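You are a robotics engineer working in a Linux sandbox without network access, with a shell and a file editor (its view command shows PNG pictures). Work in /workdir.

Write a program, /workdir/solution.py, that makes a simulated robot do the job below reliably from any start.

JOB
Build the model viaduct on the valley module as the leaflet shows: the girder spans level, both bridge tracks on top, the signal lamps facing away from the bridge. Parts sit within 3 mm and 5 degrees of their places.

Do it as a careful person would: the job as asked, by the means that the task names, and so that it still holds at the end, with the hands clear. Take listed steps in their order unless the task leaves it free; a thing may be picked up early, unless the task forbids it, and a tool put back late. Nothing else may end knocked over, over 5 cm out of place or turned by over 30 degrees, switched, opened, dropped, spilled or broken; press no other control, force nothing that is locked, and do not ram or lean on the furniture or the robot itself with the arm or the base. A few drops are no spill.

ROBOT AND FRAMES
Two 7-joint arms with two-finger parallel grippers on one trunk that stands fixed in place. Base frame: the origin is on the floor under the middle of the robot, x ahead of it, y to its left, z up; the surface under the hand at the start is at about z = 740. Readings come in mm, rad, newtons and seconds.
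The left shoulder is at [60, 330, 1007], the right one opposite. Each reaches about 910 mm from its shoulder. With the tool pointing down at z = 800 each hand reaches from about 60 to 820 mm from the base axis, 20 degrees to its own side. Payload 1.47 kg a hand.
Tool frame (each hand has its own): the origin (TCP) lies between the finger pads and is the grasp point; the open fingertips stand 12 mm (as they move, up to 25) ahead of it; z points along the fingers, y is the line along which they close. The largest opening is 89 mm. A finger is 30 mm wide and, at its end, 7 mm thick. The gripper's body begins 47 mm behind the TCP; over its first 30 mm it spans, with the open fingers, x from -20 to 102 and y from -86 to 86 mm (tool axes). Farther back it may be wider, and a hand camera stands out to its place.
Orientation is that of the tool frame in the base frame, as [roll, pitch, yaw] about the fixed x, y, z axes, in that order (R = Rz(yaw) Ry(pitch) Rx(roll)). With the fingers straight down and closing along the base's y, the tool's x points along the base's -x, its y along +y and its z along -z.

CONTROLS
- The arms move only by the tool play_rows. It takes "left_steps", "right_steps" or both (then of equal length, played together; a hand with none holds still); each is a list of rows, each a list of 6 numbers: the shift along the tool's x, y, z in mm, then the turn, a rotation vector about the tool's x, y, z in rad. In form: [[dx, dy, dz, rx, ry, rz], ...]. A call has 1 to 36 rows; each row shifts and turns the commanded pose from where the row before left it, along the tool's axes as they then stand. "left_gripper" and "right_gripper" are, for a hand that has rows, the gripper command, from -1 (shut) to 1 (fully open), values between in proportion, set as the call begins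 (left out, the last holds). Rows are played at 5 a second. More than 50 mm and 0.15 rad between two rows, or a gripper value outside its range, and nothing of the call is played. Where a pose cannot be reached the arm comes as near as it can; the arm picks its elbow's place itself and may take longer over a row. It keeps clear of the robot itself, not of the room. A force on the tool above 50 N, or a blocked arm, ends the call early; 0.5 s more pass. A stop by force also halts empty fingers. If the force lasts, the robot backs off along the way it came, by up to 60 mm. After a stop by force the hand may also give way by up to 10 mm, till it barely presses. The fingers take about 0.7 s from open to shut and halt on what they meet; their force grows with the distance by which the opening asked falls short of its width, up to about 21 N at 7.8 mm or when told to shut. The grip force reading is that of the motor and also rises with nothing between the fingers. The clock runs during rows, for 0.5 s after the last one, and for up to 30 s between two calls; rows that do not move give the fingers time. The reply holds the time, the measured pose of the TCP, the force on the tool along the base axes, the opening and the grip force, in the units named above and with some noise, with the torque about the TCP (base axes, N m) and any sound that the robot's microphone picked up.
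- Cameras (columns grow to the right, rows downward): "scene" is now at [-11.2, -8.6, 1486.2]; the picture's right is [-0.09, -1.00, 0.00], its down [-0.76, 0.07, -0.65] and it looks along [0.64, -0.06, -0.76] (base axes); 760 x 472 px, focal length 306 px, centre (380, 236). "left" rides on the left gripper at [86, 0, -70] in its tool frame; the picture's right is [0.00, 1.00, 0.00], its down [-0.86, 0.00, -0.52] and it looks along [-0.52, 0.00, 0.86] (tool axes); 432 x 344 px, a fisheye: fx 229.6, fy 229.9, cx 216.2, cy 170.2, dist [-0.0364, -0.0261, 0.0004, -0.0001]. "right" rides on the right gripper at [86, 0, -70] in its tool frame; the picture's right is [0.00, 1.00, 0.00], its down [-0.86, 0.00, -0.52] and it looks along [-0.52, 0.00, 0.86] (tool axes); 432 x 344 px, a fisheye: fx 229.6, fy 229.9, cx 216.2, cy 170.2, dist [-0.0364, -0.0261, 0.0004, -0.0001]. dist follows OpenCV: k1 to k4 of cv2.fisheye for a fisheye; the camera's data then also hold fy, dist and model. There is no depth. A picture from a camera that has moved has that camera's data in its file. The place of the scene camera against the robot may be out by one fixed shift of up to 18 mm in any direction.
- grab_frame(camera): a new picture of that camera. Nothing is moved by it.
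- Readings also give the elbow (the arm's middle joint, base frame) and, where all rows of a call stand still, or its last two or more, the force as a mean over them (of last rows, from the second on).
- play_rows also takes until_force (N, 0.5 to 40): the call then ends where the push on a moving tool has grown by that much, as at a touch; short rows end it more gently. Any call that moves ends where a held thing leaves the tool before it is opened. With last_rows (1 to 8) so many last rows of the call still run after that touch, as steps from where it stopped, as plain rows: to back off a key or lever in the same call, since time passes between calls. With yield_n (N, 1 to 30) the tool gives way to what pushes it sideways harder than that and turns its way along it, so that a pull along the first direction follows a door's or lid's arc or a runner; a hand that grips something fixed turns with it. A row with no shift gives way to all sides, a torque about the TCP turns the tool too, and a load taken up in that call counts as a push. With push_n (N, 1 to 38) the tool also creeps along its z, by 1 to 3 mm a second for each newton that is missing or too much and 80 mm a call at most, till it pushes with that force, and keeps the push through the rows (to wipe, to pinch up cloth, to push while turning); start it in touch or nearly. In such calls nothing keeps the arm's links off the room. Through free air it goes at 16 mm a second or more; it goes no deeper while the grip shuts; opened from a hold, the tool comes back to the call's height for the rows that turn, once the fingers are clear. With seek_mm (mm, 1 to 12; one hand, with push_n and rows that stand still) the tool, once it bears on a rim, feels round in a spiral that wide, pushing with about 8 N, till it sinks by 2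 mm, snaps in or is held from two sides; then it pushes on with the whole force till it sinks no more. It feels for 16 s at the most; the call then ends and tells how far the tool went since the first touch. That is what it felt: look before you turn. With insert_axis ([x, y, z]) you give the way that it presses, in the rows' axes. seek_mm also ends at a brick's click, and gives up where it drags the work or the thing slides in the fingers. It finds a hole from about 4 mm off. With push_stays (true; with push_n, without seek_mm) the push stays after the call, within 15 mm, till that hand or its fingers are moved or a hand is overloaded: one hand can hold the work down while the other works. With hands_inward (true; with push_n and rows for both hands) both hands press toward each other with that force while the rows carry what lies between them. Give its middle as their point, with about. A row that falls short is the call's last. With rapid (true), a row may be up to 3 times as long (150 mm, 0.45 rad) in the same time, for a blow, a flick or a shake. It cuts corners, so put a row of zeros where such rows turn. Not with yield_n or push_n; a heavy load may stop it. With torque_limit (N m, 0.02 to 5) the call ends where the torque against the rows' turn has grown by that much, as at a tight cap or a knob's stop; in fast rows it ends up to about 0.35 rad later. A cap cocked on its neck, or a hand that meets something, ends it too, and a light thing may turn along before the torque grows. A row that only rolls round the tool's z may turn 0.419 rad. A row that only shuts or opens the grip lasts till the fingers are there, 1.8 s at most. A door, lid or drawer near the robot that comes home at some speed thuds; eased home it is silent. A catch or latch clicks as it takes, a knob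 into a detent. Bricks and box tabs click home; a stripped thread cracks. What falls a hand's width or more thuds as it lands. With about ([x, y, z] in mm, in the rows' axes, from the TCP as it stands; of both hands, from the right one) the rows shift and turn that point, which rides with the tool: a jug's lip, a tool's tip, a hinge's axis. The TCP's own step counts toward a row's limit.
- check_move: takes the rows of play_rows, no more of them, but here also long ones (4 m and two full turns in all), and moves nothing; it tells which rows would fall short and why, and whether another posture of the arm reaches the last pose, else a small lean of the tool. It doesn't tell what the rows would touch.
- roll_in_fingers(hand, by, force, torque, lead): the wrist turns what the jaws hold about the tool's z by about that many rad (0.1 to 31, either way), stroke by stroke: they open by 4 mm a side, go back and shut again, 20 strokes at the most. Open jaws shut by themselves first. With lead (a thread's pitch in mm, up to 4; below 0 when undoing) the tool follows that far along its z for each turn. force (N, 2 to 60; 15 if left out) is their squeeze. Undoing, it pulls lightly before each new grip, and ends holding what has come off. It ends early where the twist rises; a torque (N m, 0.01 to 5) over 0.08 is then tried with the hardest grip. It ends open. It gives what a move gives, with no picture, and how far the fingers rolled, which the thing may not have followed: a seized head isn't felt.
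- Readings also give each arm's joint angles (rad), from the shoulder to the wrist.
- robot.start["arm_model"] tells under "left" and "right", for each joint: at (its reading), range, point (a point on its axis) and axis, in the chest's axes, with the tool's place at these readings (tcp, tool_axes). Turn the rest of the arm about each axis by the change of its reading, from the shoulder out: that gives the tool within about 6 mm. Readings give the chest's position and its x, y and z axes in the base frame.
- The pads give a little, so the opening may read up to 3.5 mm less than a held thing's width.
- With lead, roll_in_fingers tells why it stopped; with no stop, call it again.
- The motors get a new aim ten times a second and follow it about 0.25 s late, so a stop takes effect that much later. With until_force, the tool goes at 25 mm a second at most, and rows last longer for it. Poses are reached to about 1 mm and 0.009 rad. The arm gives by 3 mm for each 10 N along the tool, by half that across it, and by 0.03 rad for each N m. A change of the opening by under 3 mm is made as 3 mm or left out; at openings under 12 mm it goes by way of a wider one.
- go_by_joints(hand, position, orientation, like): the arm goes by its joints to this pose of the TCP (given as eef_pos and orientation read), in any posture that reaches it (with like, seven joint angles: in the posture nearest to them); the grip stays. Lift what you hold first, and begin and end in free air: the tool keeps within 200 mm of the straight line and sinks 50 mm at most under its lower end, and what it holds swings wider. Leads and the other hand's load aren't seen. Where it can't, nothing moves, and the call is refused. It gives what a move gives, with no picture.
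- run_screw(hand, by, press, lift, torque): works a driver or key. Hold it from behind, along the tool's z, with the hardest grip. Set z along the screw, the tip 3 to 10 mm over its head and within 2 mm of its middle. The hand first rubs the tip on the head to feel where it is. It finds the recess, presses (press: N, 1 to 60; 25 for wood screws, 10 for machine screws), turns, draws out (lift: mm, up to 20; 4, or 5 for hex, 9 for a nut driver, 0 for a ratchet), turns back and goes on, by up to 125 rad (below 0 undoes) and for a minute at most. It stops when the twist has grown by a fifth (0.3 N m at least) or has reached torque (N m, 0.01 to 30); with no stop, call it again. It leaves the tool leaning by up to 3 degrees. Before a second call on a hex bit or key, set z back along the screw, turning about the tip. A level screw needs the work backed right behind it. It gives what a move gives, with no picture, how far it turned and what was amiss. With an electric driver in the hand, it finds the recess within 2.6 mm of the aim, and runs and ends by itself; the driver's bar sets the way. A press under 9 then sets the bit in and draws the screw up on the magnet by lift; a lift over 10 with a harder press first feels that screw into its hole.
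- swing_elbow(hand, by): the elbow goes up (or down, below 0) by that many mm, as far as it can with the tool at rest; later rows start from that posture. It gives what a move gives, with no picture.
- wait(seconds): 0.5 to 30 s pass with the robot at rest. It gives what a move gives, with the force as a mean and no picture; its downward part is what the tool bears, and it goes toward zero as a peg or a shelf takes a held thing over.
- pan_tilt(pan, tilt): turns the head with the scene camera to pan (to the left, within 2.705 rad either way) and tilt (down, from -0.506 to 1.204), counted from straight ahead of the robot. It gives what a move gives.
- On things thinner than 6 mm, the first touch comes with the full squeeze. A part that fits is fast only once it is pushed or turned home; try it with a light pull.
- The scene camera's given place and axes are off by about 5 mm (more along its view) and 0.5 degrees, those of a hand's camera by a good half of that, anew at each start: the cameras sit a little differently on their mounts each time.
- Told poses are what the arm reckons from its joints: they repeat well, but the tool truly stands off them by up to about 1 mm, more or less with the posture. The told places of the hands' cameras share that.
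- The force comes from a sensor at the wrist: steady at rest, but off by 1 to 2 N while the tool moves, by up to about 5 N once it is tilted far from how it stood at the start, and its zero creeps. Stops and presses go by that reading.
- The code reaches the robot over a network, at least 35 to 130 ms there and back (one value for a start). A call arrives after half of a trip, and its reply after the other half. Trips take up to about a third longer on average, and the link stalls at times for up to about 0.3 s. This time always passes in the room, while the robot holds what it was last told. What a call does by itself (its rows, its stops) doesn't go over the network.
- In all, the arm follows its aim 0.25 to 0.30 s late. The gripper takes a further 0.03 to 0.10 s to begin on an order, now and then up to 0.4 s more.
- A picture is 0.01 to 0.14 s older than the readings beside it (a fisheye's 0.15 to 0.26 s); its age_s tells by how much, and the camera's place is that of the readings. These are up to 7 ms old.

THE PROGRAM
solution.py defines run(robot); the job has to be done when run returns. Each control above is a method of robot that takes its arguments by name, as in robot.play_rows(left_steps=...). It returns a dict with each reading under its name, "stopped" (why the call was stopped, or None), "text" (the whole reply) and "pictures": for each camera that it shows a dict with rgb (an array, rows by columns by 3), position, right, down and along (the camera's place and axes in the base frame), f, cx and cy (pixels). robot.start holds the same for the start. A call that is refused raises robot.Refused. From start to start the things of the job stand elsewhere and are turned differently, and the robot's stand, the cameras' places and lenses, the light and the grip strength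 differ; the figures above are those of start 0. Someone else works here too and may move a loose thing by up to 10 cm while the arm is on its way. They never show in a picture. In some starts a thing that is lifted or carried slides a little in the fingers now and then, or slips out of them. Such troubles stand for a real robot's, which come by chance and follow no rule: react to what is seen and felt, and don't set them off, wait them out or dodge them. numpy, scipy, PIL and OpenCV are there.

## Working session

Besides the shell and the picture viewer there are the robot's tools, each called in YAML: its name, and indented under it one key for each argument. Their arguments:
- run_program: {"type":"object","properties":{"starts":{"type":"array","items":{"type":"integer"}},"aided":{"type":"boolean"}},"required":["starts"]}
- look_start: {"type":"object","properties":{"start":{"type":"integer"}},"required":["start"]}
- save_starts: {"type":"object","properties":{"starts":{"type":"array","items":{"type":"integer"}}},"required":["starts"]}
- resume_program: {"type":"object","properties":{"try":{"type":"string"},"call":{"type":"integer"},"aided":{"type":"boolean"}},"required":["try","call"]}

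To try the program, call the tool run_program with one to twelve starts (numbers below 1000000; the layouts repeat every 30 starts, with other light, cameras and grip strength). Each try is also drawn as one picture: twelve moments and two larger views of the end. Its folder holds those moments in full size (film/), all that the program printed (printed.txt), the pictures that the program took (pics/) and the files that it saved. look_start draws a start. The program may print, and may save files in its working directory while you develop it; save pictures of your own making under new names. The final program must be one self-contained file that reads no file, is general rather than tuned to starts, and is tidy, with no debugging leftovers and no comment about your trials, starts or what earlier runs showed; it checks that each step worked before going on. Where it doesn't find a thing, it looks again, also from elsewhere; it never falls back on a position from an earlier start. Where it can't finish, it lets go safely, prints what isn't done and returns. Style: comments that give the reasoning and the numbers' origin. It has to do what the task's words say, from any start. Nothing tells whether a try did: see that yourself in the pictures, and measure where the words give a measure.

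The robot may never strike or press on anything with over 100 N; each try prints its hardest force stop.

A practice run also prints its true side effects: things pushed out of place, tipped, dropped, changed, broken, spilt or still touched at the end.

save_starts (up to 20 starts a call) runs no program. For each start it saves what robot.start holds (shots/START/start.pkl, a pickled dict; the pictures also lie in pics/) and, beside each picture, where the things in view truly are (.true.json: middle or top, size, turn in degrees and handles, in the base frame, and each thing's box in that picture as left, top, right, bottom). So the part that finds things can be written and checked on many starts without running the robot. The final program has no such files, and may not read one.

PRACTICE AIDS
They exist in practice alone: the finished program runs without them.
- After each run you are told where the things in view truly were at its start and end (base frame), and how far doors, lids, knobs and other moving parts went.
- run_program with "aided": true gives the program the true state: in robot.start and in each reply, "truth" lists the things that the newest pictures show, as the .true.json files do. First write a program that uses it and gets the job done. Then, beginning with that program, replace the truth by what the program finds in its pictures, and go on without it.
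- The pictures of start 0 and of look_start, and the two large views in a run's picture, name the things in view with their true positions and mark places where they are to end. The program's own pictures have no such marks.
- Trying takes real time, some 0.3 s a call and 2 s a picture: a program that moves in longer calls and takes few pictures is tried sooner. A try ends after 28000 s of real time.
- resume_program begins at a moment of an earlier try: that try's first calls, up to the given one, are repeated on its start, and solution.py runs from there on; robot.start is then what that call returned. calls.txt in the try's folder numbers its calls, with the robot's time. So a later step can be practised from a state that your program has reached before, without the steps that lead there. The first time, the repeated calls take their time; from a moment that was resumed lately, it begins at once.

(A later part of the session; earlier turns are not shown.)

```bash
cd /workdir && ls && wc -l src/*.py && cat src/a_geom.py src/b_shapes.py
```

```text
ba.py
ba0.pkl
cal0.pkl
cases.pkl
dev.py
dims.py
dims_fing.py
dims_mod.py
dims_parts.py
e1.py
ed.py
fin.py
held.pkl
kin.py
lay.pkl
lay.py
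lib0.py
me.py
mk.py
mv.py
notes.py
o0
o1
of
om
pics
runs
sh.py
shots
solution.py
src
src_v1
src_v2
src_v3
start0
stats.py
t1.py
t10.py
t11.py
t12.py
t13.py
t14.py
t15.py
t16.py
t17.py
t18.py
t18s.py
t19.py
t2.py
t20.py
t21.py
t21.sh
t22.py
t23.py
t24.py
t25.py
t26.py
t27.py
t28.py
t29.py
t3.py
t30.py
t31.py
t32.py
t4.py
t5.py
t6.py
t7.py
t8.py
t9.py
tr.py
v
variants.txt
vz.py
x_collect.py
x_dev.py
x_drop.py
x_lat.py
x_t.py
x_wall.py
   188 src/a_geom.py
   211 src/b_shapes.py
   139 src/c_view.py
   114 src/d_room.py
   170 src/e_move.py
   386 src/f_find.py
   242 src/g_plan.py
   220 src/h_look.py
   273 src/i_job.py
  1943 total
import collections
import functools
import itertools

import cv2
import numpy as np
from scipy.spatial.transform import Rotation


# ---------------------------------------------------------------- rigid poses (4 x 4, mm)

def pose(shift=(0, 0, 0), turn=(0, 0, 0)):
    """A pose from a shift and a rotation vector."""
    T = np.eye(4)
    T[:3, :3] = cv2.Rodrigues(np.array(turn, float))[0]
    T[:3, 3] = shift
    return T


def pose_along(origin, axes):
    """A pose from its origin and its three axes, which may be rounded."""
    return pose(origin, Rotation.from_matrix(np.transpose(axes)).as_rotvec())


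def turn_x(degrees):
    return pose(turn=(np.radians(degrees), 0, 0))


def turn_y(degrees):
    return pose(turn=(0, np.radians(degrees), 0))


def turn_z(degrees):
    return pose(turn=(0, 0, np.radians(degrees)))


def inv(T):
    out = np.eye(4)
    out[:3, :3] = T[:3, :3].T
    out[:3, 3] = -T[:3, :3].T @ T[:3, 3]
    return out


def apply(T, points):
    return np.asarray(points) @ T[:3, :3].T + T[:3, 3]


def shifted(T, shift):
    """T moved along the base's axes."""
    return pose(shift) @ T


def nudged(T, twist):
    """T moved by a shift and a rotation vector along its own axes."""
    return T @ pose(twist[:3], twist[3:6])


def turn_of(T):
    return Rotation.from_matrix(T[:3, :3]).as_rotvec()


def gap(A, B):
    """How far two poses are apart, in mm and degrees."""
    D = inv(A) @ B
    return np.linalg.norm(D[:3, 3]), np.degrees(np.linalg.norm(turn_of(D)))


def unit(v):
    return v / np.linalg.norm(v, axis=-1, keepdims=True)


# ---------------------------------------------------------------- shapes made of convex blocks

FACES = ((0, 1, 3, 2), (4, 5, 7, 6), (0, 1, 5, 4), (2, 3, 7, 6), (0, 2, 6, 4), (1, 3, 7, 5))


def block(x, y, z, top_x=None, top_y=None):
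    """The eight corners of a box, or of a tapered one if its top has other limits."""
    x, y = [(-a, a) if np.isscalar(a) else a for a in (x, y)]
    top_x, top_y = [low if a is None else (-a, a) if np.isscalar(a) else a for a, low in ((top_x, x), (top_y, y))]
    return np.array([((x, top_x)[k][i], (y, top_y)[k][j], z[k]) for i, j, k in itertools.product((0, 1), repeat=3)], float)


def ring(x, y, z):
    """The four sides of a level rectangle."""
    c = block(x, y, (z, z))[[0, 2, 6, 4]]
    return list(zip(c, np.roll(c, 1, axis=0)))


def spread(length, spacing):
    """Evenly spread fractions of a length, clear of its ends."""
    n = max(1, round(length / spacing))
    return (np.arange(n) + 0.5) / n


class Solid:
    """A union of convex blocks, for telling what it hides and how near things come to it."""

    def __init__(self, blocks):
        self.blocks = np.array(blocks, float)
        faces = self.blocks[:, FACES]
        normals = unit(np.cross(faces[:, :, 2] - faces[:, :, 0], faces[:, :, 3] - faces[:, :, 1]))
        outward = faces.mean(2) - self.blocks.mean(1)[:, None]
        self.normals = normals * np.sign((normals * outward).sum(-1))[..., None]
        self.offsets = (self.normals * faces.mean(2)).sum(-1)

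    def heights(self, points):
        """How far points lie outside each face of each block: faces by blocks by points."""
        flat = self.normals.transpose(1, 0, 2).reshape(-1, 3) @ np.transpose(points) - self.offsets.T.reshape(-1, 1)
        return flat.reshape(6, len(self.blocks), -1)

    def distance(self, points):
        """Distance from the surface, below 0 inside; off a corner it errs on the near side."""
        return self.heights(points).max(0).min(0)

    def hides(self, eye, points, grow):
        """Whether the lines from the eye to the points pass through the solid grown by so many mm."""
        start, end = self.heights([eye]) - grow, self.heights(points) - grow
        with np.errstate(divide='ignore', invalid='ignore'):
            cross = start / (start - end)
        enter = np.where(start > 0, np.where(end < 0, cross, 2), 0).max(0)
        leave = np.where((start <= 0) & (end > 0), cross, 1).min(0)
        return (enter < leave).any(0)

    def skin(self, spacing):
        """Points on the open surface, with their normals, the areas they stand for and their blocks."""
        rows = []
        for b, corners in enumerate(self.blocks):
            for face, normal in zip(corners[FACES, :], self.normals[b]):
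                a, c = np.linalg.norm(face[1] - face[0]), np.linalg.norm(face[3] - face[0])
                s, t = [g.reshape(-1, 1) for g in np.meshgrid(spread(a, spacing), spread(c, spacing))]
                points = (face[0] * (1 - s) + face[1] * s) * (1 - t) + (face[3] * (1 - s) + face[2] * s) * t
                rows.append(np.c_[points, np.tile([*normal, a * c / len(s), b], (len(s), 1))])
        rows = np.concatenate(rows)
        rows = rows[self.distance(rows[:, :3] + 0.3 * rows[:, 3:6]) > 0.1]
        return rows[:, :3], rows[:, 3:6], rows[:, 6], rows[:, 7].astype(int)

    def cloud(self, spacing):
        """Points on the faces, edges and corners, for testing clearance."""
        points = [self.skin(spacing)[0], self.blocks.reshape(-1, 3)]
        for corners in self.blocks:
            for i, j, _, _ in EDGES:
                points.append(corners[i] + np.outer(spread(np.linalg.norm(corners[j] - corners[i]), spacing),
                                                    corners[j] - corners[i]))
        points = np.concatenate(points)
        return points[self.distance(points) > -0.2]


# Each edge of a block: its two corners and the two faces that meet there.
EDGES = [(*sorted(set(FACES[a]) & set(FACES[b])), a, b)
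         for a, b in itertools.combinations(range(6), 2) if set(FACES[a]) & set(FACES[b])]


class Shape(Solid):
    """A solid with short pieces of the edges that a camera can make out on it.

    Of the blocks listed in `sharp` every open edge counts, of those in `outlined` only what is an
    outline from the eye (dark or thin things show no inner edges); `lines` are further edges.
    """

    def __init__(self, blocks, sharp=(), outlined=(), lines=(), spacing=4.0):
        super().__init__(blocks)
        rows = []

        def add(a, b, first, second, outline):
            length = np.linalg.norm(b - a)
            for s in spread(length, spacing):
                rows.append([*(a + s * (b - a)), *((b - a) / length * min(length, spacing)), *first, *second, outline])

        for b in (*sharp, *outlined):
            for i, j, first, second in EDGES:
                add(self.blocks[b, i], self.blocks[b, j], self.normals[b, first], self.normals[b, second], b in outlined)
        if rows:
            # An edge against which another block lies, on either of its faces, is not open.
            r = np.array(rows)
            across = 0.3 * (r[:, 6:9] - r[:, 9:12])
            rows = list(r[(self.distance(r[:, :3] + across) > 0) & (self.distance(r[:, :3] - across) > 0)])
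        for a, b in lines:
            add(np.array(a, float), np.array(b, float), (0, 0, 0), (0, 0, 0), False)
        rows = np.array(rows)
        self.points, self.pieces = rows[:, :3], rows[:, 3:6]
        self.sides, self.outline_only = rows[:, 6:12].reshape(-1, 2, 3), rows[:, 12] > 0

    def facing(self, eye):
        """Which pieces of edge the shape itself lets an eye see."""
        toward = (self.sides * (eye - self.points)[:, None]).sum(-1)
        seen = (toward.max(1) >= 0) & (~self.outline_only | (toward.min(1) < 0))
        return seen & ~self.hides(eye, self.points, -0.25)


# ---------------------------------------------------------------- the kit, the bench and the gripper
# All sizes were measured in hand camera pictures. A part's frame lies in the middle of its
# underside with z up; its x runs along the bridge once it is built in.

TABLE = 740.0


def mirrored(blocks):
    """The blocks and their images across y = 0."""
    return [*blocks, *(b[[2, 3, 0, 1, 6, 7, 4, 5]] * (1, -1, 1) for b in blocks)]


def pin(x, z):
    return block((x - 1.8, x + 1.8), 1.8, (z, z + 5.5))


def pier_shape(height):
    """A foot, a tapered shaft and a cap with two pins, one for each span."""
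    cap = height - 6
    return Shape([block(10, 19, (0, 10)), block(10, 19, (10, cap - 4), 8, 16), block(12, 19, (cap - 4, cap)),
                  pin(-6.4, cap), pin(6.4, cap)], sharp=(0, 1, 2), outlined=(3, 4))


def abutment_shape():
    """A foot and a body with one pin; its back wall, at +x, has light and dark courses and carries a stub of track."""
    courses = [((x, -19, z), (x, 19, z)) for x in (0.7, 12) for z in (41.2, 47, 52.3)]
    return Shape([block(10, 19, (0, 10)), block(12, 19, (10, 36)), block((0.7, 12), 19, (36, 55.7)), pin(-6.3, 36),
                  *mirrored([block((0.7, 12), (8.1, 9.4), (58.4, 61))]), block((1.5, 11), 15.4, (55.7, 58.4))],
                 sharp=(0, 1, 2), outlined=(3, 4, 5), lines=courses, spacing=3.0)


def span_shape():
    """A trough between two girders, with a hole at each end of its floor."""
    around = np.linspace(0, 2 * np.pi, 7)
    rims = [np.c_[x + 2.6 * np.cos(around), 2.6 * np.sin(around), np.full(7, 3.0)] for x in (-37.4, 37.4)]
    return Shape([block(43.3, 10.9, (0, 3)), *mirrored([block(43.3, (10.9, 14), (0, 20))])], sharp=(0, 1, 2),
                 lines=[pair for rim in rims for pair in zip(rim, rim[1:])], spacing=3.0)


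def track_shape():
    """A keel that drops between the girders, 27 sleepers and two rails."""
    sleepers = [block((x - 1.5, x + 1.5), 15.4, (4.7, 7.3)) for x in 6.52 * np.arange(-13, 14)]
    blocks = [block(87.9, 9.9, (0, 4.7)), *sleepers, *mirrored([block(87.9, (8.1, 9.4), (7.3, 9.8))])]
    return Shape(blocks, outlined=range(len(blocks)), spacing=5.0)


def signal_shape():
    """A base, a mast and a flat head whose two lamps face +x."""
    lamps = [block((4, 6.4), 3, (z - 3, z + 3)) for z in (58, 70)]
    return Shape([block(8, 6, (0, 17)), block(1.3, 1.3, (17, 81)), block((2.3, 4), 6.9, (50, 78)), *lamps],
                 sharp=(0,), outlined=(1, 2, 3, 4), spacing=3.0)


# The module's frame: x away from the robot, y along the bridge to the left, z up from the table.
GROUND = ((228, 128), (191, 128), (191, 72), (160.5, 72), (103.5, 46), (73, 46), (15.5, 14), (-14, 14),
          (-20, 8.5), (-52, 8.5), (-73, 30), (-103.5, 30), (-160.5, 72), (-191, 72), (-191, 128), (-228, 128))
STONE_SOCKETS = ((0, 176, 72), (0, 88, 46), (0, 0, 14), (0, -88, 30), (0, -176, 72))
SIGNAL_SOCKETS = ((-33, 209, 128), (33, -209, 128))


def module_shape():
    blocks, lines = [], ring(50, 228, 0)
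    for (y0, z0), (y1, z1) in zip(GROUND, GROUND[1:]):
        lines += [((x, y0, z0), (x, y1, z1)) for x in (-50, 50)]
        if y0 != y1:
            blocks.append(block(50, (y1, y0), (0, z0)))
            blocks[-1][[1, 5], 2] = z1
    lines += [((-50, y, 128), (50, y, 128)) for y in (-228, -191, 191, 228)]
    lines += [((x, y, 0), (x, y, 128)) for x in (-50, 50) for y in (-228, 228)]
    # Each socket is a rim: its outer and inner half sizes, its height and that of its inner edge.
    for sockets, outer, inner, top, lip in ((STONE_SOCKETS, (23.6, 14.6), (19.5, 10.4), 9, 7.8),
                                            (SIGNAL_SOCKETS, (9.5, 11.5), (6.4, 8.4), 8, 7.3)):
        walls = [*mirrored([block(outer[0], (inner[1], outer[1]), (0, lip))]),
                 block((inner[0], outer[0]), outer[1], (0, lip)), block((-outer[0], -inner[0]), outer[1], (0, lip))]
        for at in sockets:
            blocks += [wall + at for wall in walls]
            lines += [(a + at, b + at) for a, b in ring(*outer, 0) + ring(*outer, top) + ring(*inner, lip)]
    return Shape(blocks, lines=lines)


MODULE = module_shape()

# What stands round the module on the bench, in the module's frame: the wall, the leaflet on its
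# leaning stand, and the other kits to the left and the right with their own leaflets.
TALL_THINGS = [block((203, 400), 900, (0, 900)), block((62, 210), 213, (0, 293), top_x=(156, 210)),
               block((-215, 210), (600, 900), (0, 100)), block((80, 210), (525, 900), (0, 320)),
               block((-105, 210), (-900, -440), (0, 100)), block((55, 210), (-900, -445), (0, 320))]
# Over these areas small things of those kits lie about, with bare table between them.
BENCH = [*TALL_THINGS, block((-145, -80), (396, 900), (0, 30)), block((-215, 45), (425, 900), (0, 30)),
         block((-215, 210), (-900, -440), (0, 25))]
TABLE_TOP = np.array([(-215, 203), (-464, 536)])

X, Y, Z = np.eye(3)

# A pair of faces to grip a part by: the closing line, the width there, the point where the pads
# should bear, how far the fingertips go below that, and how much less good it is than the best pair.
# The hand may come in askew, swivelled about the plumb line or tipped about the part's x by so many
# degrees; the pads then turn the part as they shut.
Faces = collections.namedtuple('Faces', 'across width bearing depth cost swivel tip', defaults=(0, 0, 0))


def askew(faces):
    """Close by a wall the hand fits only when it is turned a little."""
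    return [faces._replace(cost=faces.cost + abs(degrees) / 5, swivel=degrees) for degrees in (0, -12, 12, -24, 24)]


UPRIGHT = [np.eye(4)]
ON_END, ON_SIDE, OVERTURNED = [turn_y(90), turn_y(-90)], [turn_x(90), turn_x(-90)], [turn_x(180)]


class Kind:
    """A kind of part.

    `spares` are further faces, for getting it out of an awkward place. `pauses` are the heights over
    its seat at which it is lined up anew: about 5 mm above where it enters between its neighbours and
    above where it enters the seat itself. `turns` are the turns about z that leave it the same.
    `rests` are the ways it can lie on the table, by the number of moves that it takes to right it.
    `rough` is its shape as seen from afar.
    """

    def __init__(self, name, shape, faces, spares, pauses, turns=(0, 180), rests=(UPRIGHT, ON_END + ON_SIDE), rough=None):
        self.name, self.shape, self.faces, self.pauses, self.turns, self.rests = name, shape, faces, pauses, turns, rests
        self.spares = [turned for pair in faces + spares if not pair.swivel and not pair.tip for turned in askew(pair)]
        self.rough = rough or shape
        self.corners = shape.blocks.reshape(-1, 3)
        self.low, self.high = self.corners.min(0), self.corners.max(0)
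        self.middle = (self.low + self.high) / 2
        self.overturns = any(rest[2, 2] < -0.9 for rest in sum(rests, []))
        # From afar it looks much the same after half a turn about any of its axes.
        self.lookalikes = [pose(self.middle) @ turn_z(round_z) @ turn_x(round_x) @ pose(-self.middle)
                           for round_z in (0, 180)[:3 - len(turns)] for round_x in (0, 180)]
        self.hull = Solid([block(*zip(self.low, self.high))])
        self.cloud, self.skin = self.hull.cloud(5.0), shape.skin(1.2)[:2]


def pier_kind(name, height):
    # Only the cap has parallel sides; with the tips 17 mm under its middle, it lies well within the pads.
    cap = (0, 0, height - 8)
    shaft = [Faces(way, np.interp(z - 12, (10, height - 10), widths), (0, 0, z), 8, 1.5)
             for z in (12, height / 2) for way, widths in ((X, (20, 16)), (Y, (38, 32)))]
    return Kind(name, pier_shape(height), [Faces(Y, 38, cap, 17), Faces(X, 24, cap, 17, 0.3), *askew(Faces(X, 24, cap, 10, 1.5))], shaft, (15,))


SHORT, MEDIUM, TALL = pier_kind('short pier', 68), pier_kind('medium pier', 84), pier_kind('tall pier', 100)
# The bank stands 3 mm behind an abutment, so the 30 mm wide pads sit toward its front. A high grip
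# on its back wall gets it out from between other things.
ABUTMENT = Kind('abutment', abutment_shape(),
                [Faces(Y, 38, (-4, 0, 30), 14), Faces(Y, 38, (-8, 0, 30), 14, 0.3), Faces(X, 24, (0, 0, 26), 12, 0.6),
                 *askew(Faces(Y, 38, (6, 0, 46), 10, 1.5)), Faces(X, 11.3, (6.4, 0, 50), 7, 1.5)],
                [Faces(Y, 38, (0, 0, 10), 8, 1.5), Faces(Z, 61, (5, 0, 30.5), 8, 2)], (15,), (0,),
                rough=Shape(abutment_shape().blocks[:3], sharp=(0, 1, 2), spacing=3.0))
# Close by the module there is room only to pinch a span's outer girder, leaning away from the module.
# On its side it is gripped from floor to girders and stood on end, and from there it is laid down upright.
SPAN = Kind('girder span', span_shape(),
            [*[Faces(Y, 28, (x, 0, 12), 9.5, abs(x) / 30) for x in (0, -10, 10, -25, 25)],
             *[Faces(Z, 20, (x, 0, 10), 11, abs(x) / 30) for x in (0, -20, 20)],
             *[Faces(Y, 3.1, (x, 12.45 * side, 13), 8 - tip / 8, 1.2 + tip / 20 + abs(x) / 30, tip=-tip * side)
               for x in (0, -20, 20) for side in (1, -1) for tip in (0, 10, 20)]],
            [Faces(way, width, (x, 0, 11), 8, 1.5) for x in (-38, 38) for way, width in ((Y, 28), (Z, 20))], (30, 12), rests=(UPRIGHT, ON_END, ON_SIDE + OVERTURNED))
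TRACK = Kind('bridge track', track_shape(), [Faces(Y, 30.8, (x, 0, 6), 4.5, abs(x) / 15) for x in (0, -26, 26, -52, 52, -72, 72)],
             [Faces(Z, 9.8, (x, 0, 4.9), 8, 1.5) for x in (0, -40, 40)], (16,), rests=(UPRIGHT, ON_SIDE),
             rough=Shape([block(87.9, 12.7, (3, 7))], outlined=(0,), lines=[((x, -12, 6), (x, 12, 6)) for x in (-87, 87)] * 3))
SIGNAL = Kind('signal', signal_shape(),
              [Faces(Y, 14, (3, 0, 64), 16), Faces(X, 7.7, (2.5, 0, 66), 11, 1.5), *[Faces(way, 2.6, (0, 0, 35), 6, 2) for way in (X, Y)]],
              [Faces(X, 16, (0, 0, 9), 5, 1.5), Faces(Y, 12, (0, 0, 9), 5, 1.5)], (14,), (0,))

# The leaflet's steps in their order: what goes where in the module's frame, and how it is turned.
STEPS = [(ABUTMENT, STONE_SOCKETS[0], 90), (ABUTMENT, STONE_SOCKETS[4], -90),
         (SHORT, STONE_SOCKETS[1], 90), (TALL, STONE_SOCKETS[2], 90), (MEDIUM, STONE_SOCKETS[3], 90),
         *[(SPAN, (0, y, 108), 90) for y in (132, 44, -44, -132)],
         (TRACK, (0, 88.2, 123.3), 90), (TRACK, (0, -88.2, 123.3), 90),
         (SIGNAL, SIGNAL_SOCKETS[0], 90), (SIGNAL, SIGNAL_SOCKETS[1], -90)]

# The tool pointing straight down with its camera on the robot's side, and that camera on the tool.
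DOWN = turn_y(180)
MOUNT = pose((86, 0, -70)) @ turn_y(-31.1) @ turn_z(90)


def fingertip(opening):
    """How far the fingertips stand ahead of the TCP: they swing on links 55 mm long."""
    return np.sqrt(55 ** 2 - (opening / 2 - 9) ** 2) - 30


@functools.lru_cache(None)
def gripper(opening):
    """The hand as a solid in the tool's frame."""
    y, tip = opening / 2, fingertip(opening)
    knuckle, knuckle_z = np.interp(opening, (0, 30, 60, 89), (54, 66, 77, 86)), np.interp(opening, (30, 89), (-47, -68))
    finger = [block(15, (y, y + 7), (tip - 42, tip)),
              block(9, (y, y + 12.5), (tip - 36, tip - 13)),
              block(12, (y + 2, y + 35), (tip - 60, tip - 33), top_y=(y + 2, y + 20)),
              block(16, (5, knuckle), (knuckle_z - 1, tip - 58), top_y=(y, y + 36)),
              block(16, (5, knuckle), (-95, knuckle_z))]
    return Solid([*mirrored(finger),
                  block(38, 45, (-155, -47), 21, 53),                           # the palm
                  block((-55, -20), 19, (-120, -80)),                           # its plug
                  block(52, 52, (-290, -155))])                                 # the wrist


CAMERA_BOX = Solid([block((73, 113), 14, (-103, -64)), block((30, 100), 14, (-128, -95))])


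@functools.lru_cache(None)
def gripper_cloud(opening, up_to=-np.inf):
    """Points over the hand from its tips up to a tool's z: close on the fingers, sparse farther up."""
    hand = gripper(opening)
    near, far = hand.cloud(3.0), hand.cloud(9.0)
    points = np.concatenate([near[near[:, 2] > -25], far[far[:, 2] <= -25], CAMERA_BOX.cloud(7.0)])
    return points[points[:, 2] > up_to]
```

```bash
cd /workdir && cat src/c_view.py src/d_room.py
```

```text
# ---------------------------------------------------------------- pictures and edge fitting

class View:
    """One picture with its camera's lens and place."""

    def __init__(self, picture):
        self.rgb = picture['rgb'].astype(np.float32)
        self.focal = np.array([picture['f'], picture.get('fy', picture['f'])])
        self.centre = np.array([picture['cx'], picture['cy']])
        self.dist = picture.get('dist') if picture.get('model') == 'fisheye' else None
        self.told = pose_along(picture['position'], [picture['right'], picture['down'], picture['along']])
        self.place = self.told
        self.in_front = []      # the robot's own solids with their poses
        smooth = cv2.GaussianBlur(self.rgb, (0, 0), 0.6)
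        self.slopes = [cv2.Scharr(smooth, -1, dx, 1 - dx) / 32 for dx in (1, 0)]
        # Most of a picture is plain, so the lower slopes in its middle tell its grain.
        self.grain = max(0.5, np.percentile(np.linalg.norm(self.slopes[0][40:-60, 90:-90], axis=2), 30))

    def detail(self):
        """The fine light and dark pattern, with strong edges counting little more than faint ones."""
        grey = self.rgb.mean(2)
        return np.tanh((cv2.GaussianBlur(grey, (0, 0), 1.0) - cv2.GaussianBlur(grey, (0, 0), 2.5)) / (2 * self.grain))

    def pixels(self, points):
        """Where points given in the camera's axes lie in the picture."""
        side, depth = points[..., :2], points[..., 2:]
        if self.dist is None:
            return self.centre + self.focal * side / np.maximum(depth, 1.0)
        radius = np.hypot(side[..., :1], side[..., 1:]) + 1e-9
        angle = np.arctan2(radius, depth)
        bent = np.minimum(angle, 1.2) ** 2
        k = self.dist
        return self.centre + self.focal * side * (angle / radius * (1 + bent * (k[0] + bent * (k[1] + bent * (k[2] + bent * k[3])))))

    def project(self, points):
        return self.pixels(apply(inv(self.place), points))

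    def covers(self, pixels, margin=4):
        """Whether pixels lie in the picture; a fisheye's goes black 222 px from its centre."""
        inside = ((pixels > margin) & (pixels < np.array(self.rgb.shape[1::-1]) - 1 - margin)).all(-1)
        if self.dist is not None:
            inside &= np.linalg.norm(pixels - self.centre, axis=-1) < 212 - margin
        return inside

    def sees(self, points, others=()):
        """Whether points lie in the picture with none of the robot or the other solids before them."""
        seen = self.covers(self.project(points))
        for (solid, where), grow in [(s, 1.5) for s in self.in_front] + [(s, -0.25) for s in others]:
            if seen.any():
                back = inv(where)
                seen[seen] = ~solid.hides(apply(back, self.place[:3, 3]), apply(back, points[seen]), grow)
        return seen


def sample(image, pixels):
    """Reads an image between its pixels."""
    flat = np.asarray(pixels, np.float32).reshape(-1, 2)
    grid = np.resize(flat, (-(-len(flat) // 512), 512, 2))     # remap takes rows of under 32767
    values = cv2.remap(image, grid, None, cv2.INTER_LINEAR, borderMode=cv2.BORDER_REPLICATE)
    return values.reshape(-1, *image.shape[2:])[:len(flat)].reshape(*np.shape(pixels)[:-1], *image.shape[2:])


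class Sighting:
    """The edges of one shape in one picture. `relative` turns fit parameters into its pose in the camera's axes."""

    def __init__(self, view, shape, where, relative, others=(), keep=None):
        self.view, self.relative = view, relative
        seen = shape.facing(apply(inv(where), view.place[:3, 3]))
        if keep is not None:
            seen &= keep
        seen[seen] = view.sees(apply(where, shape.points[seen]), others)
        self.points, self.pieces = shape.points[seen], shape.pieces[seen]

    def pixels(self, x, points=None):
        return self.view.pixels(apply(self.relative(x), self.points if points is None else points))

    def contrast(self, x, steps):
        """The change of colour across each piece at steps along its normal, in units of the grain."""
        at = self.pixels(x)
        along = self.pixels(x, self.points + self.pieces / 2) - self.pixels(x, self.points - self.pieces / 2)
        normal = unit(along[:, ::-1] * (1, -1) + 1e-9)
        grid = (at[:, None, None] + normal[:, None, None] * steps[:, None, None]
                + along[:, None, None] * np.array([-1 / 3, 0, 1 / 3])[:, None])
        across = sum(sample(self.view.slopes[i], grid).mean(2) * normal[:, i, None, None] for i in (0, 1))
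        return at, normal, np.linalg.norm(across, axis=-1) / self.view.grain

    def match(self, x, reach):
        """For each piece the likeliest edge within reach: its normal, its line's offset and a weight."""
        steps = np.arange(-reach - 0.5, reach + 0.75, 0.5)
        at, normal, strength = self.contrast(x, steps)
        before, middle, after = strength[:, :-2], strength[:, 1:-1], strength[:, 2:]
        peaks = np.sqrt(middle) * ((middle >= before) & (middle > after))
        best = np.argmax(peaks * np.exp(-(steps[1:-1] / reach) ** 2), axis=1)
        pick = np.arange(len(at)), best
        offset = steps[1:-1][best] + 0.25 * (before - after)[pick] / np.minimum((before - 2 * middle + after)[pick], -1e-6)
        power = peaks[pick] ** 8
        # Grain alone gives peaks of about 1.5, so the weight is a half at 3.
        return normal, (at * normal).sum(1) + np.clip(offset, -reach, reach), power / (power + 3.0 ** 4)

    def support(self, x):
        """For each piece how well an edge in the picture bears it out, from 0 to 1."""
        if not len(self.points):
            return np.zeros(0)
        normal, line, weight = self.match(x, 1.5)
        return weight * np.exp(-((self.pixels(x) * normal).sum(1) - line) ** 2 / 1.5)


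def fit(sightings, doubt, reaches, start=None):
    """Finds the parameters that lay the shapes' edges on the pictures' edges.

    Each parameter is expected within its `doubt` of zero. Edges are sought within each of the
    `reaches` (px) in turn. Returns the parameters and the mean support.
    """
    doubt = np.array(doubt, float)
    x = np.zeros(len(doubt)) if start is None else np.array(start, float)
    sightings = [s for s in sightings if len(s.points)]
    if not sightings:
        return x, 0.5
    for reach in reaches:
        matches = [s.match(x, reach) for s in sightings]
        weight = np.concatenate([m[2] for m in matches])

        def misses(at):
            return np.concatenate([(s.pixels(at) * m[0]).sum(1) - m[1] for s, m in zip(sightings, matches)])

        miss = misses(x)
        slope = np.transpose([(misses(x + d) - miss) / 1e-3 for d in np.diag(doubt * 1e-3)])
        step = np.zeros(len(x))
        for _ in range(4):
            # Neighbouring pieces err alike, so each counts as good to 0.7 px though it reads finer.
            w = weight / (1 + ((miss + slope @ step) / (0.4 * reach)) ** 2) ** 2 / 0.7 ** 2
            normal = slope.T @ (slope * w[:, None]) + np.eye(len(x))
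            step = -np.linalg.solve(normal, slope.T @ (w * miss) + x / doubt)
        x = x + step * doubt
    # A few pieces fit anywhere by chance, so ten that tell nothing are counted in.
    return x, np.concatenate([s.support(x) for s in sightings] + [np.full(10, 0.5)]).mean()


# ---------------------------------------------------------------- free room and reach

class Relief:
    """The bench as a map of heights in 1 mm cells. What clears it there also clears it on the way down."""

    CORNER, CELLS, MOST = np.array([-290, -700]), np.array([520, 1400]), 12

    def __init__(self, module, solids):
        self.back = inv(module)
        # The bare table is left out, as the fingertips have to come within a millimetre or two of it.
        heights = np.full(self.CELLS, -50, np.int16)
        for solid, where in solids:
            self.add(heights, Solid(apply(self.back @ where, solid.blocks)))
        self.grown = [heights]
        for step in range(self.MOST):
            brush = cv2.getStructuringElement((cv2.MORPH_RECT, cv2.MORPH_CROSS)[step % 2], (3, 3))
            self.grown.append(cv2.dilate(self.grown[-1], brush) + 1)
        self.grown = np.array(self.grown).reshape(self.MOST + 1, -1)

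    def add(self, heights, solid):
        for corners, normals, offsets in zip(solid.blocks, solid.normals, solid.offsets):
            low, high = [np.clip(c[:2] - self.CORNER, 0, self.CELLS).astype(int) for c in (corners.min(0), corners.max(0) + 2)]
            x, y = np.ogrid[low[0]:high[0], low[1]:high[1]]
            top, bottom = np.inf, -np.inf
            for (nx, ny, nz), offset in zip(normals, offsets):
                z = (offset + 0.3 - nx * (x + self.CORNER[0]) - ny * (y + self.CORNER[1])) / (nz if abs(nz) > 1e-6 else 1e-6)
                top, bottom = (top, np.maximum(bottom, z)) if nz < -1e-6 else (np.minimum(top, z), bottom)
            patch = heights[low[0]:high[0], low[1]:high[1]]
            patch[:] = np.where(top >= bottom, np.maximum(patch, top), patch)

    def cells(self, points):
        return np.clip(points[..., :2] - self.CORNER + 0.5, 0, self.CELLS - 1).astype(int) @ (self.CELLS[1], 1)

    def heights(self, points):
        """The heights at places in the module's frame."""
        return self.grown[2, self.cells(points)].clip(0)

    def buried(self, cloud, where):
        """How many points of a cloud at a pose lie more than 2 mm under the surface."""
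        points = apply(self.back @ where, cloud)
        return (points[:, 2] + 2 < self.grown[0, self.cells(points)]).sum()

    def room(self, cloud, poses, floor=-np.inf):
        """For each pose the mm between the cloud and the nearest thing, up to MOST.

        It is -1 where they meet, or where the cloud comes nearer to the table than `floor`.
        """
        rooms = []
        for where in np.reshape(poses, (-1, 4, 4)):
            points = apply(self.back @ where, cloud)
            cell = self.cells(points)
            near = points[:, 2] <= self.grown[-1, cell]
            rooms.append((points[near, 2] > self.grown[:, cell[near]]).all(1).sum() * (points[:, 2].min() >= floor) - 1)
        return np.array(rooms)


def relief_of(module, parts, bench=BENCH):
    return Relief(module, [(MODULE, module), (Solid(bench), module), *[(part.kind.shape, part.where) for part in parts]])


class Arm:
    """An arm's joints, as the start's arm model gives them."""

    def __init__(self, start, name):
        model = start['arm_model'][name]
        chest = pose_along(start['chest position'], start['chest axes'])
        self.zero, self.limits = np.array(model['at']), np.array(model['range'])
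        self.points, self.axes = apply(chest, model['point']), unit(np.array(model['axis']) @ chest[:3, :3].T)
        self.tool = chest @ pose_along(model['tcp'], model['tool_axes'])
        self.shoulder = self.points[0]

    def forward(self, joints):
        """For rows of joint angles: the tool's poses, and each joint's point and axis."""
        T, step = np.tile(np.eye(4), (2, len(joints), 1, 1))
        points, axes = [], []
        for point, axis, angles in zip(self.points, self.axes, np.transpose(joints - self.zero)):
            points.append(T[:, :3, :3] @ point + T[:, :3, 3])
            axes.append(T[:, :3, :3] @ axis)
            step[:, :3, :3] = Rotation.from_rotvec(np.outer(angles, axis)).as_matrix()
            step[:, :3, 3] = point - step[:, :3, :3] @ point
            T = T @ step
        return T @ self.tool, np.stack(points, 1), np.stack(axes, 1)

    def inverse(self, poses):
        """Joint angles with the elbow up for each pose; NaN where it is out of easy reach.

        The last joint only rolls the tool, so five joints are solved for the tool's place and
        pointing, and the third stays put. Its other values are tried where that fails.
        """
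        poses = np.reshape(poses, (-1, 4, 4))
        found, free = np.full((len(poses), 7), np.nan), [0, 1, 3, 4, 5]
        for swivel in (0.0, 0.5, -0.5):
            todo = np.isnan(found[:, 0])
            goal = poses[todo]
            q = np.tile([0, 0.4, swivel, 1.6, 0, 1.2, 0], (len(goal), 1))
            out = goal[:, :3, 3] - self.shoulder
            q[:, 0] = np.arctan2(out[:, 1], out[:, 0]) * np.sign(self.axes[0, 2]) - swivel / 2
            for _ in range(14):
                T, points, axes = self.forward(q)
                tcp, pointing = T[:, None, :3, 3], T[:, None, :3, 2]
                miss = np.c_[(goal[:, :3, 3] - tcp[:, 0]) / 300, goal[:, :3, 2] - pointing[:, 0]]
                slope = np.concatenate([np.cross(axes, tcp - points) / 300, np.cross(axes, pointing)], 2)[:, free]
                step = np.linalg.solve(slope @ slope.transpose(0, 2, 1) + 1e-4 * np.eye(5), slope @ miss[..., None])[..., 0]
                q[:, free] += step / np.maximum(1, np.abs(step).max(1, keepdims=True) / 0.5)
            q[:, 6] = np.arctan2((np.cross(T[:, :3, 0], goal[:, :3, 0]) * axes[:, 6]).sum(1), (T[:, :3, 0] * goal[:, :3, 0]).sum(1))
            good = (np.abs(miss).max(1) < 2e-3) & ((q > self.limits[:, 0] + 0.1) & (q < self.limits[:, 1] - 0.1)).all(1)
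            # The elbow is straight at 0.4 rad and the arm follows rows badly near there.
            good &= q[:, 3] > 0.72
            found[np.flatnonzero(todo)[good]] = q[good]
            if good.all():
                break
        return found
```

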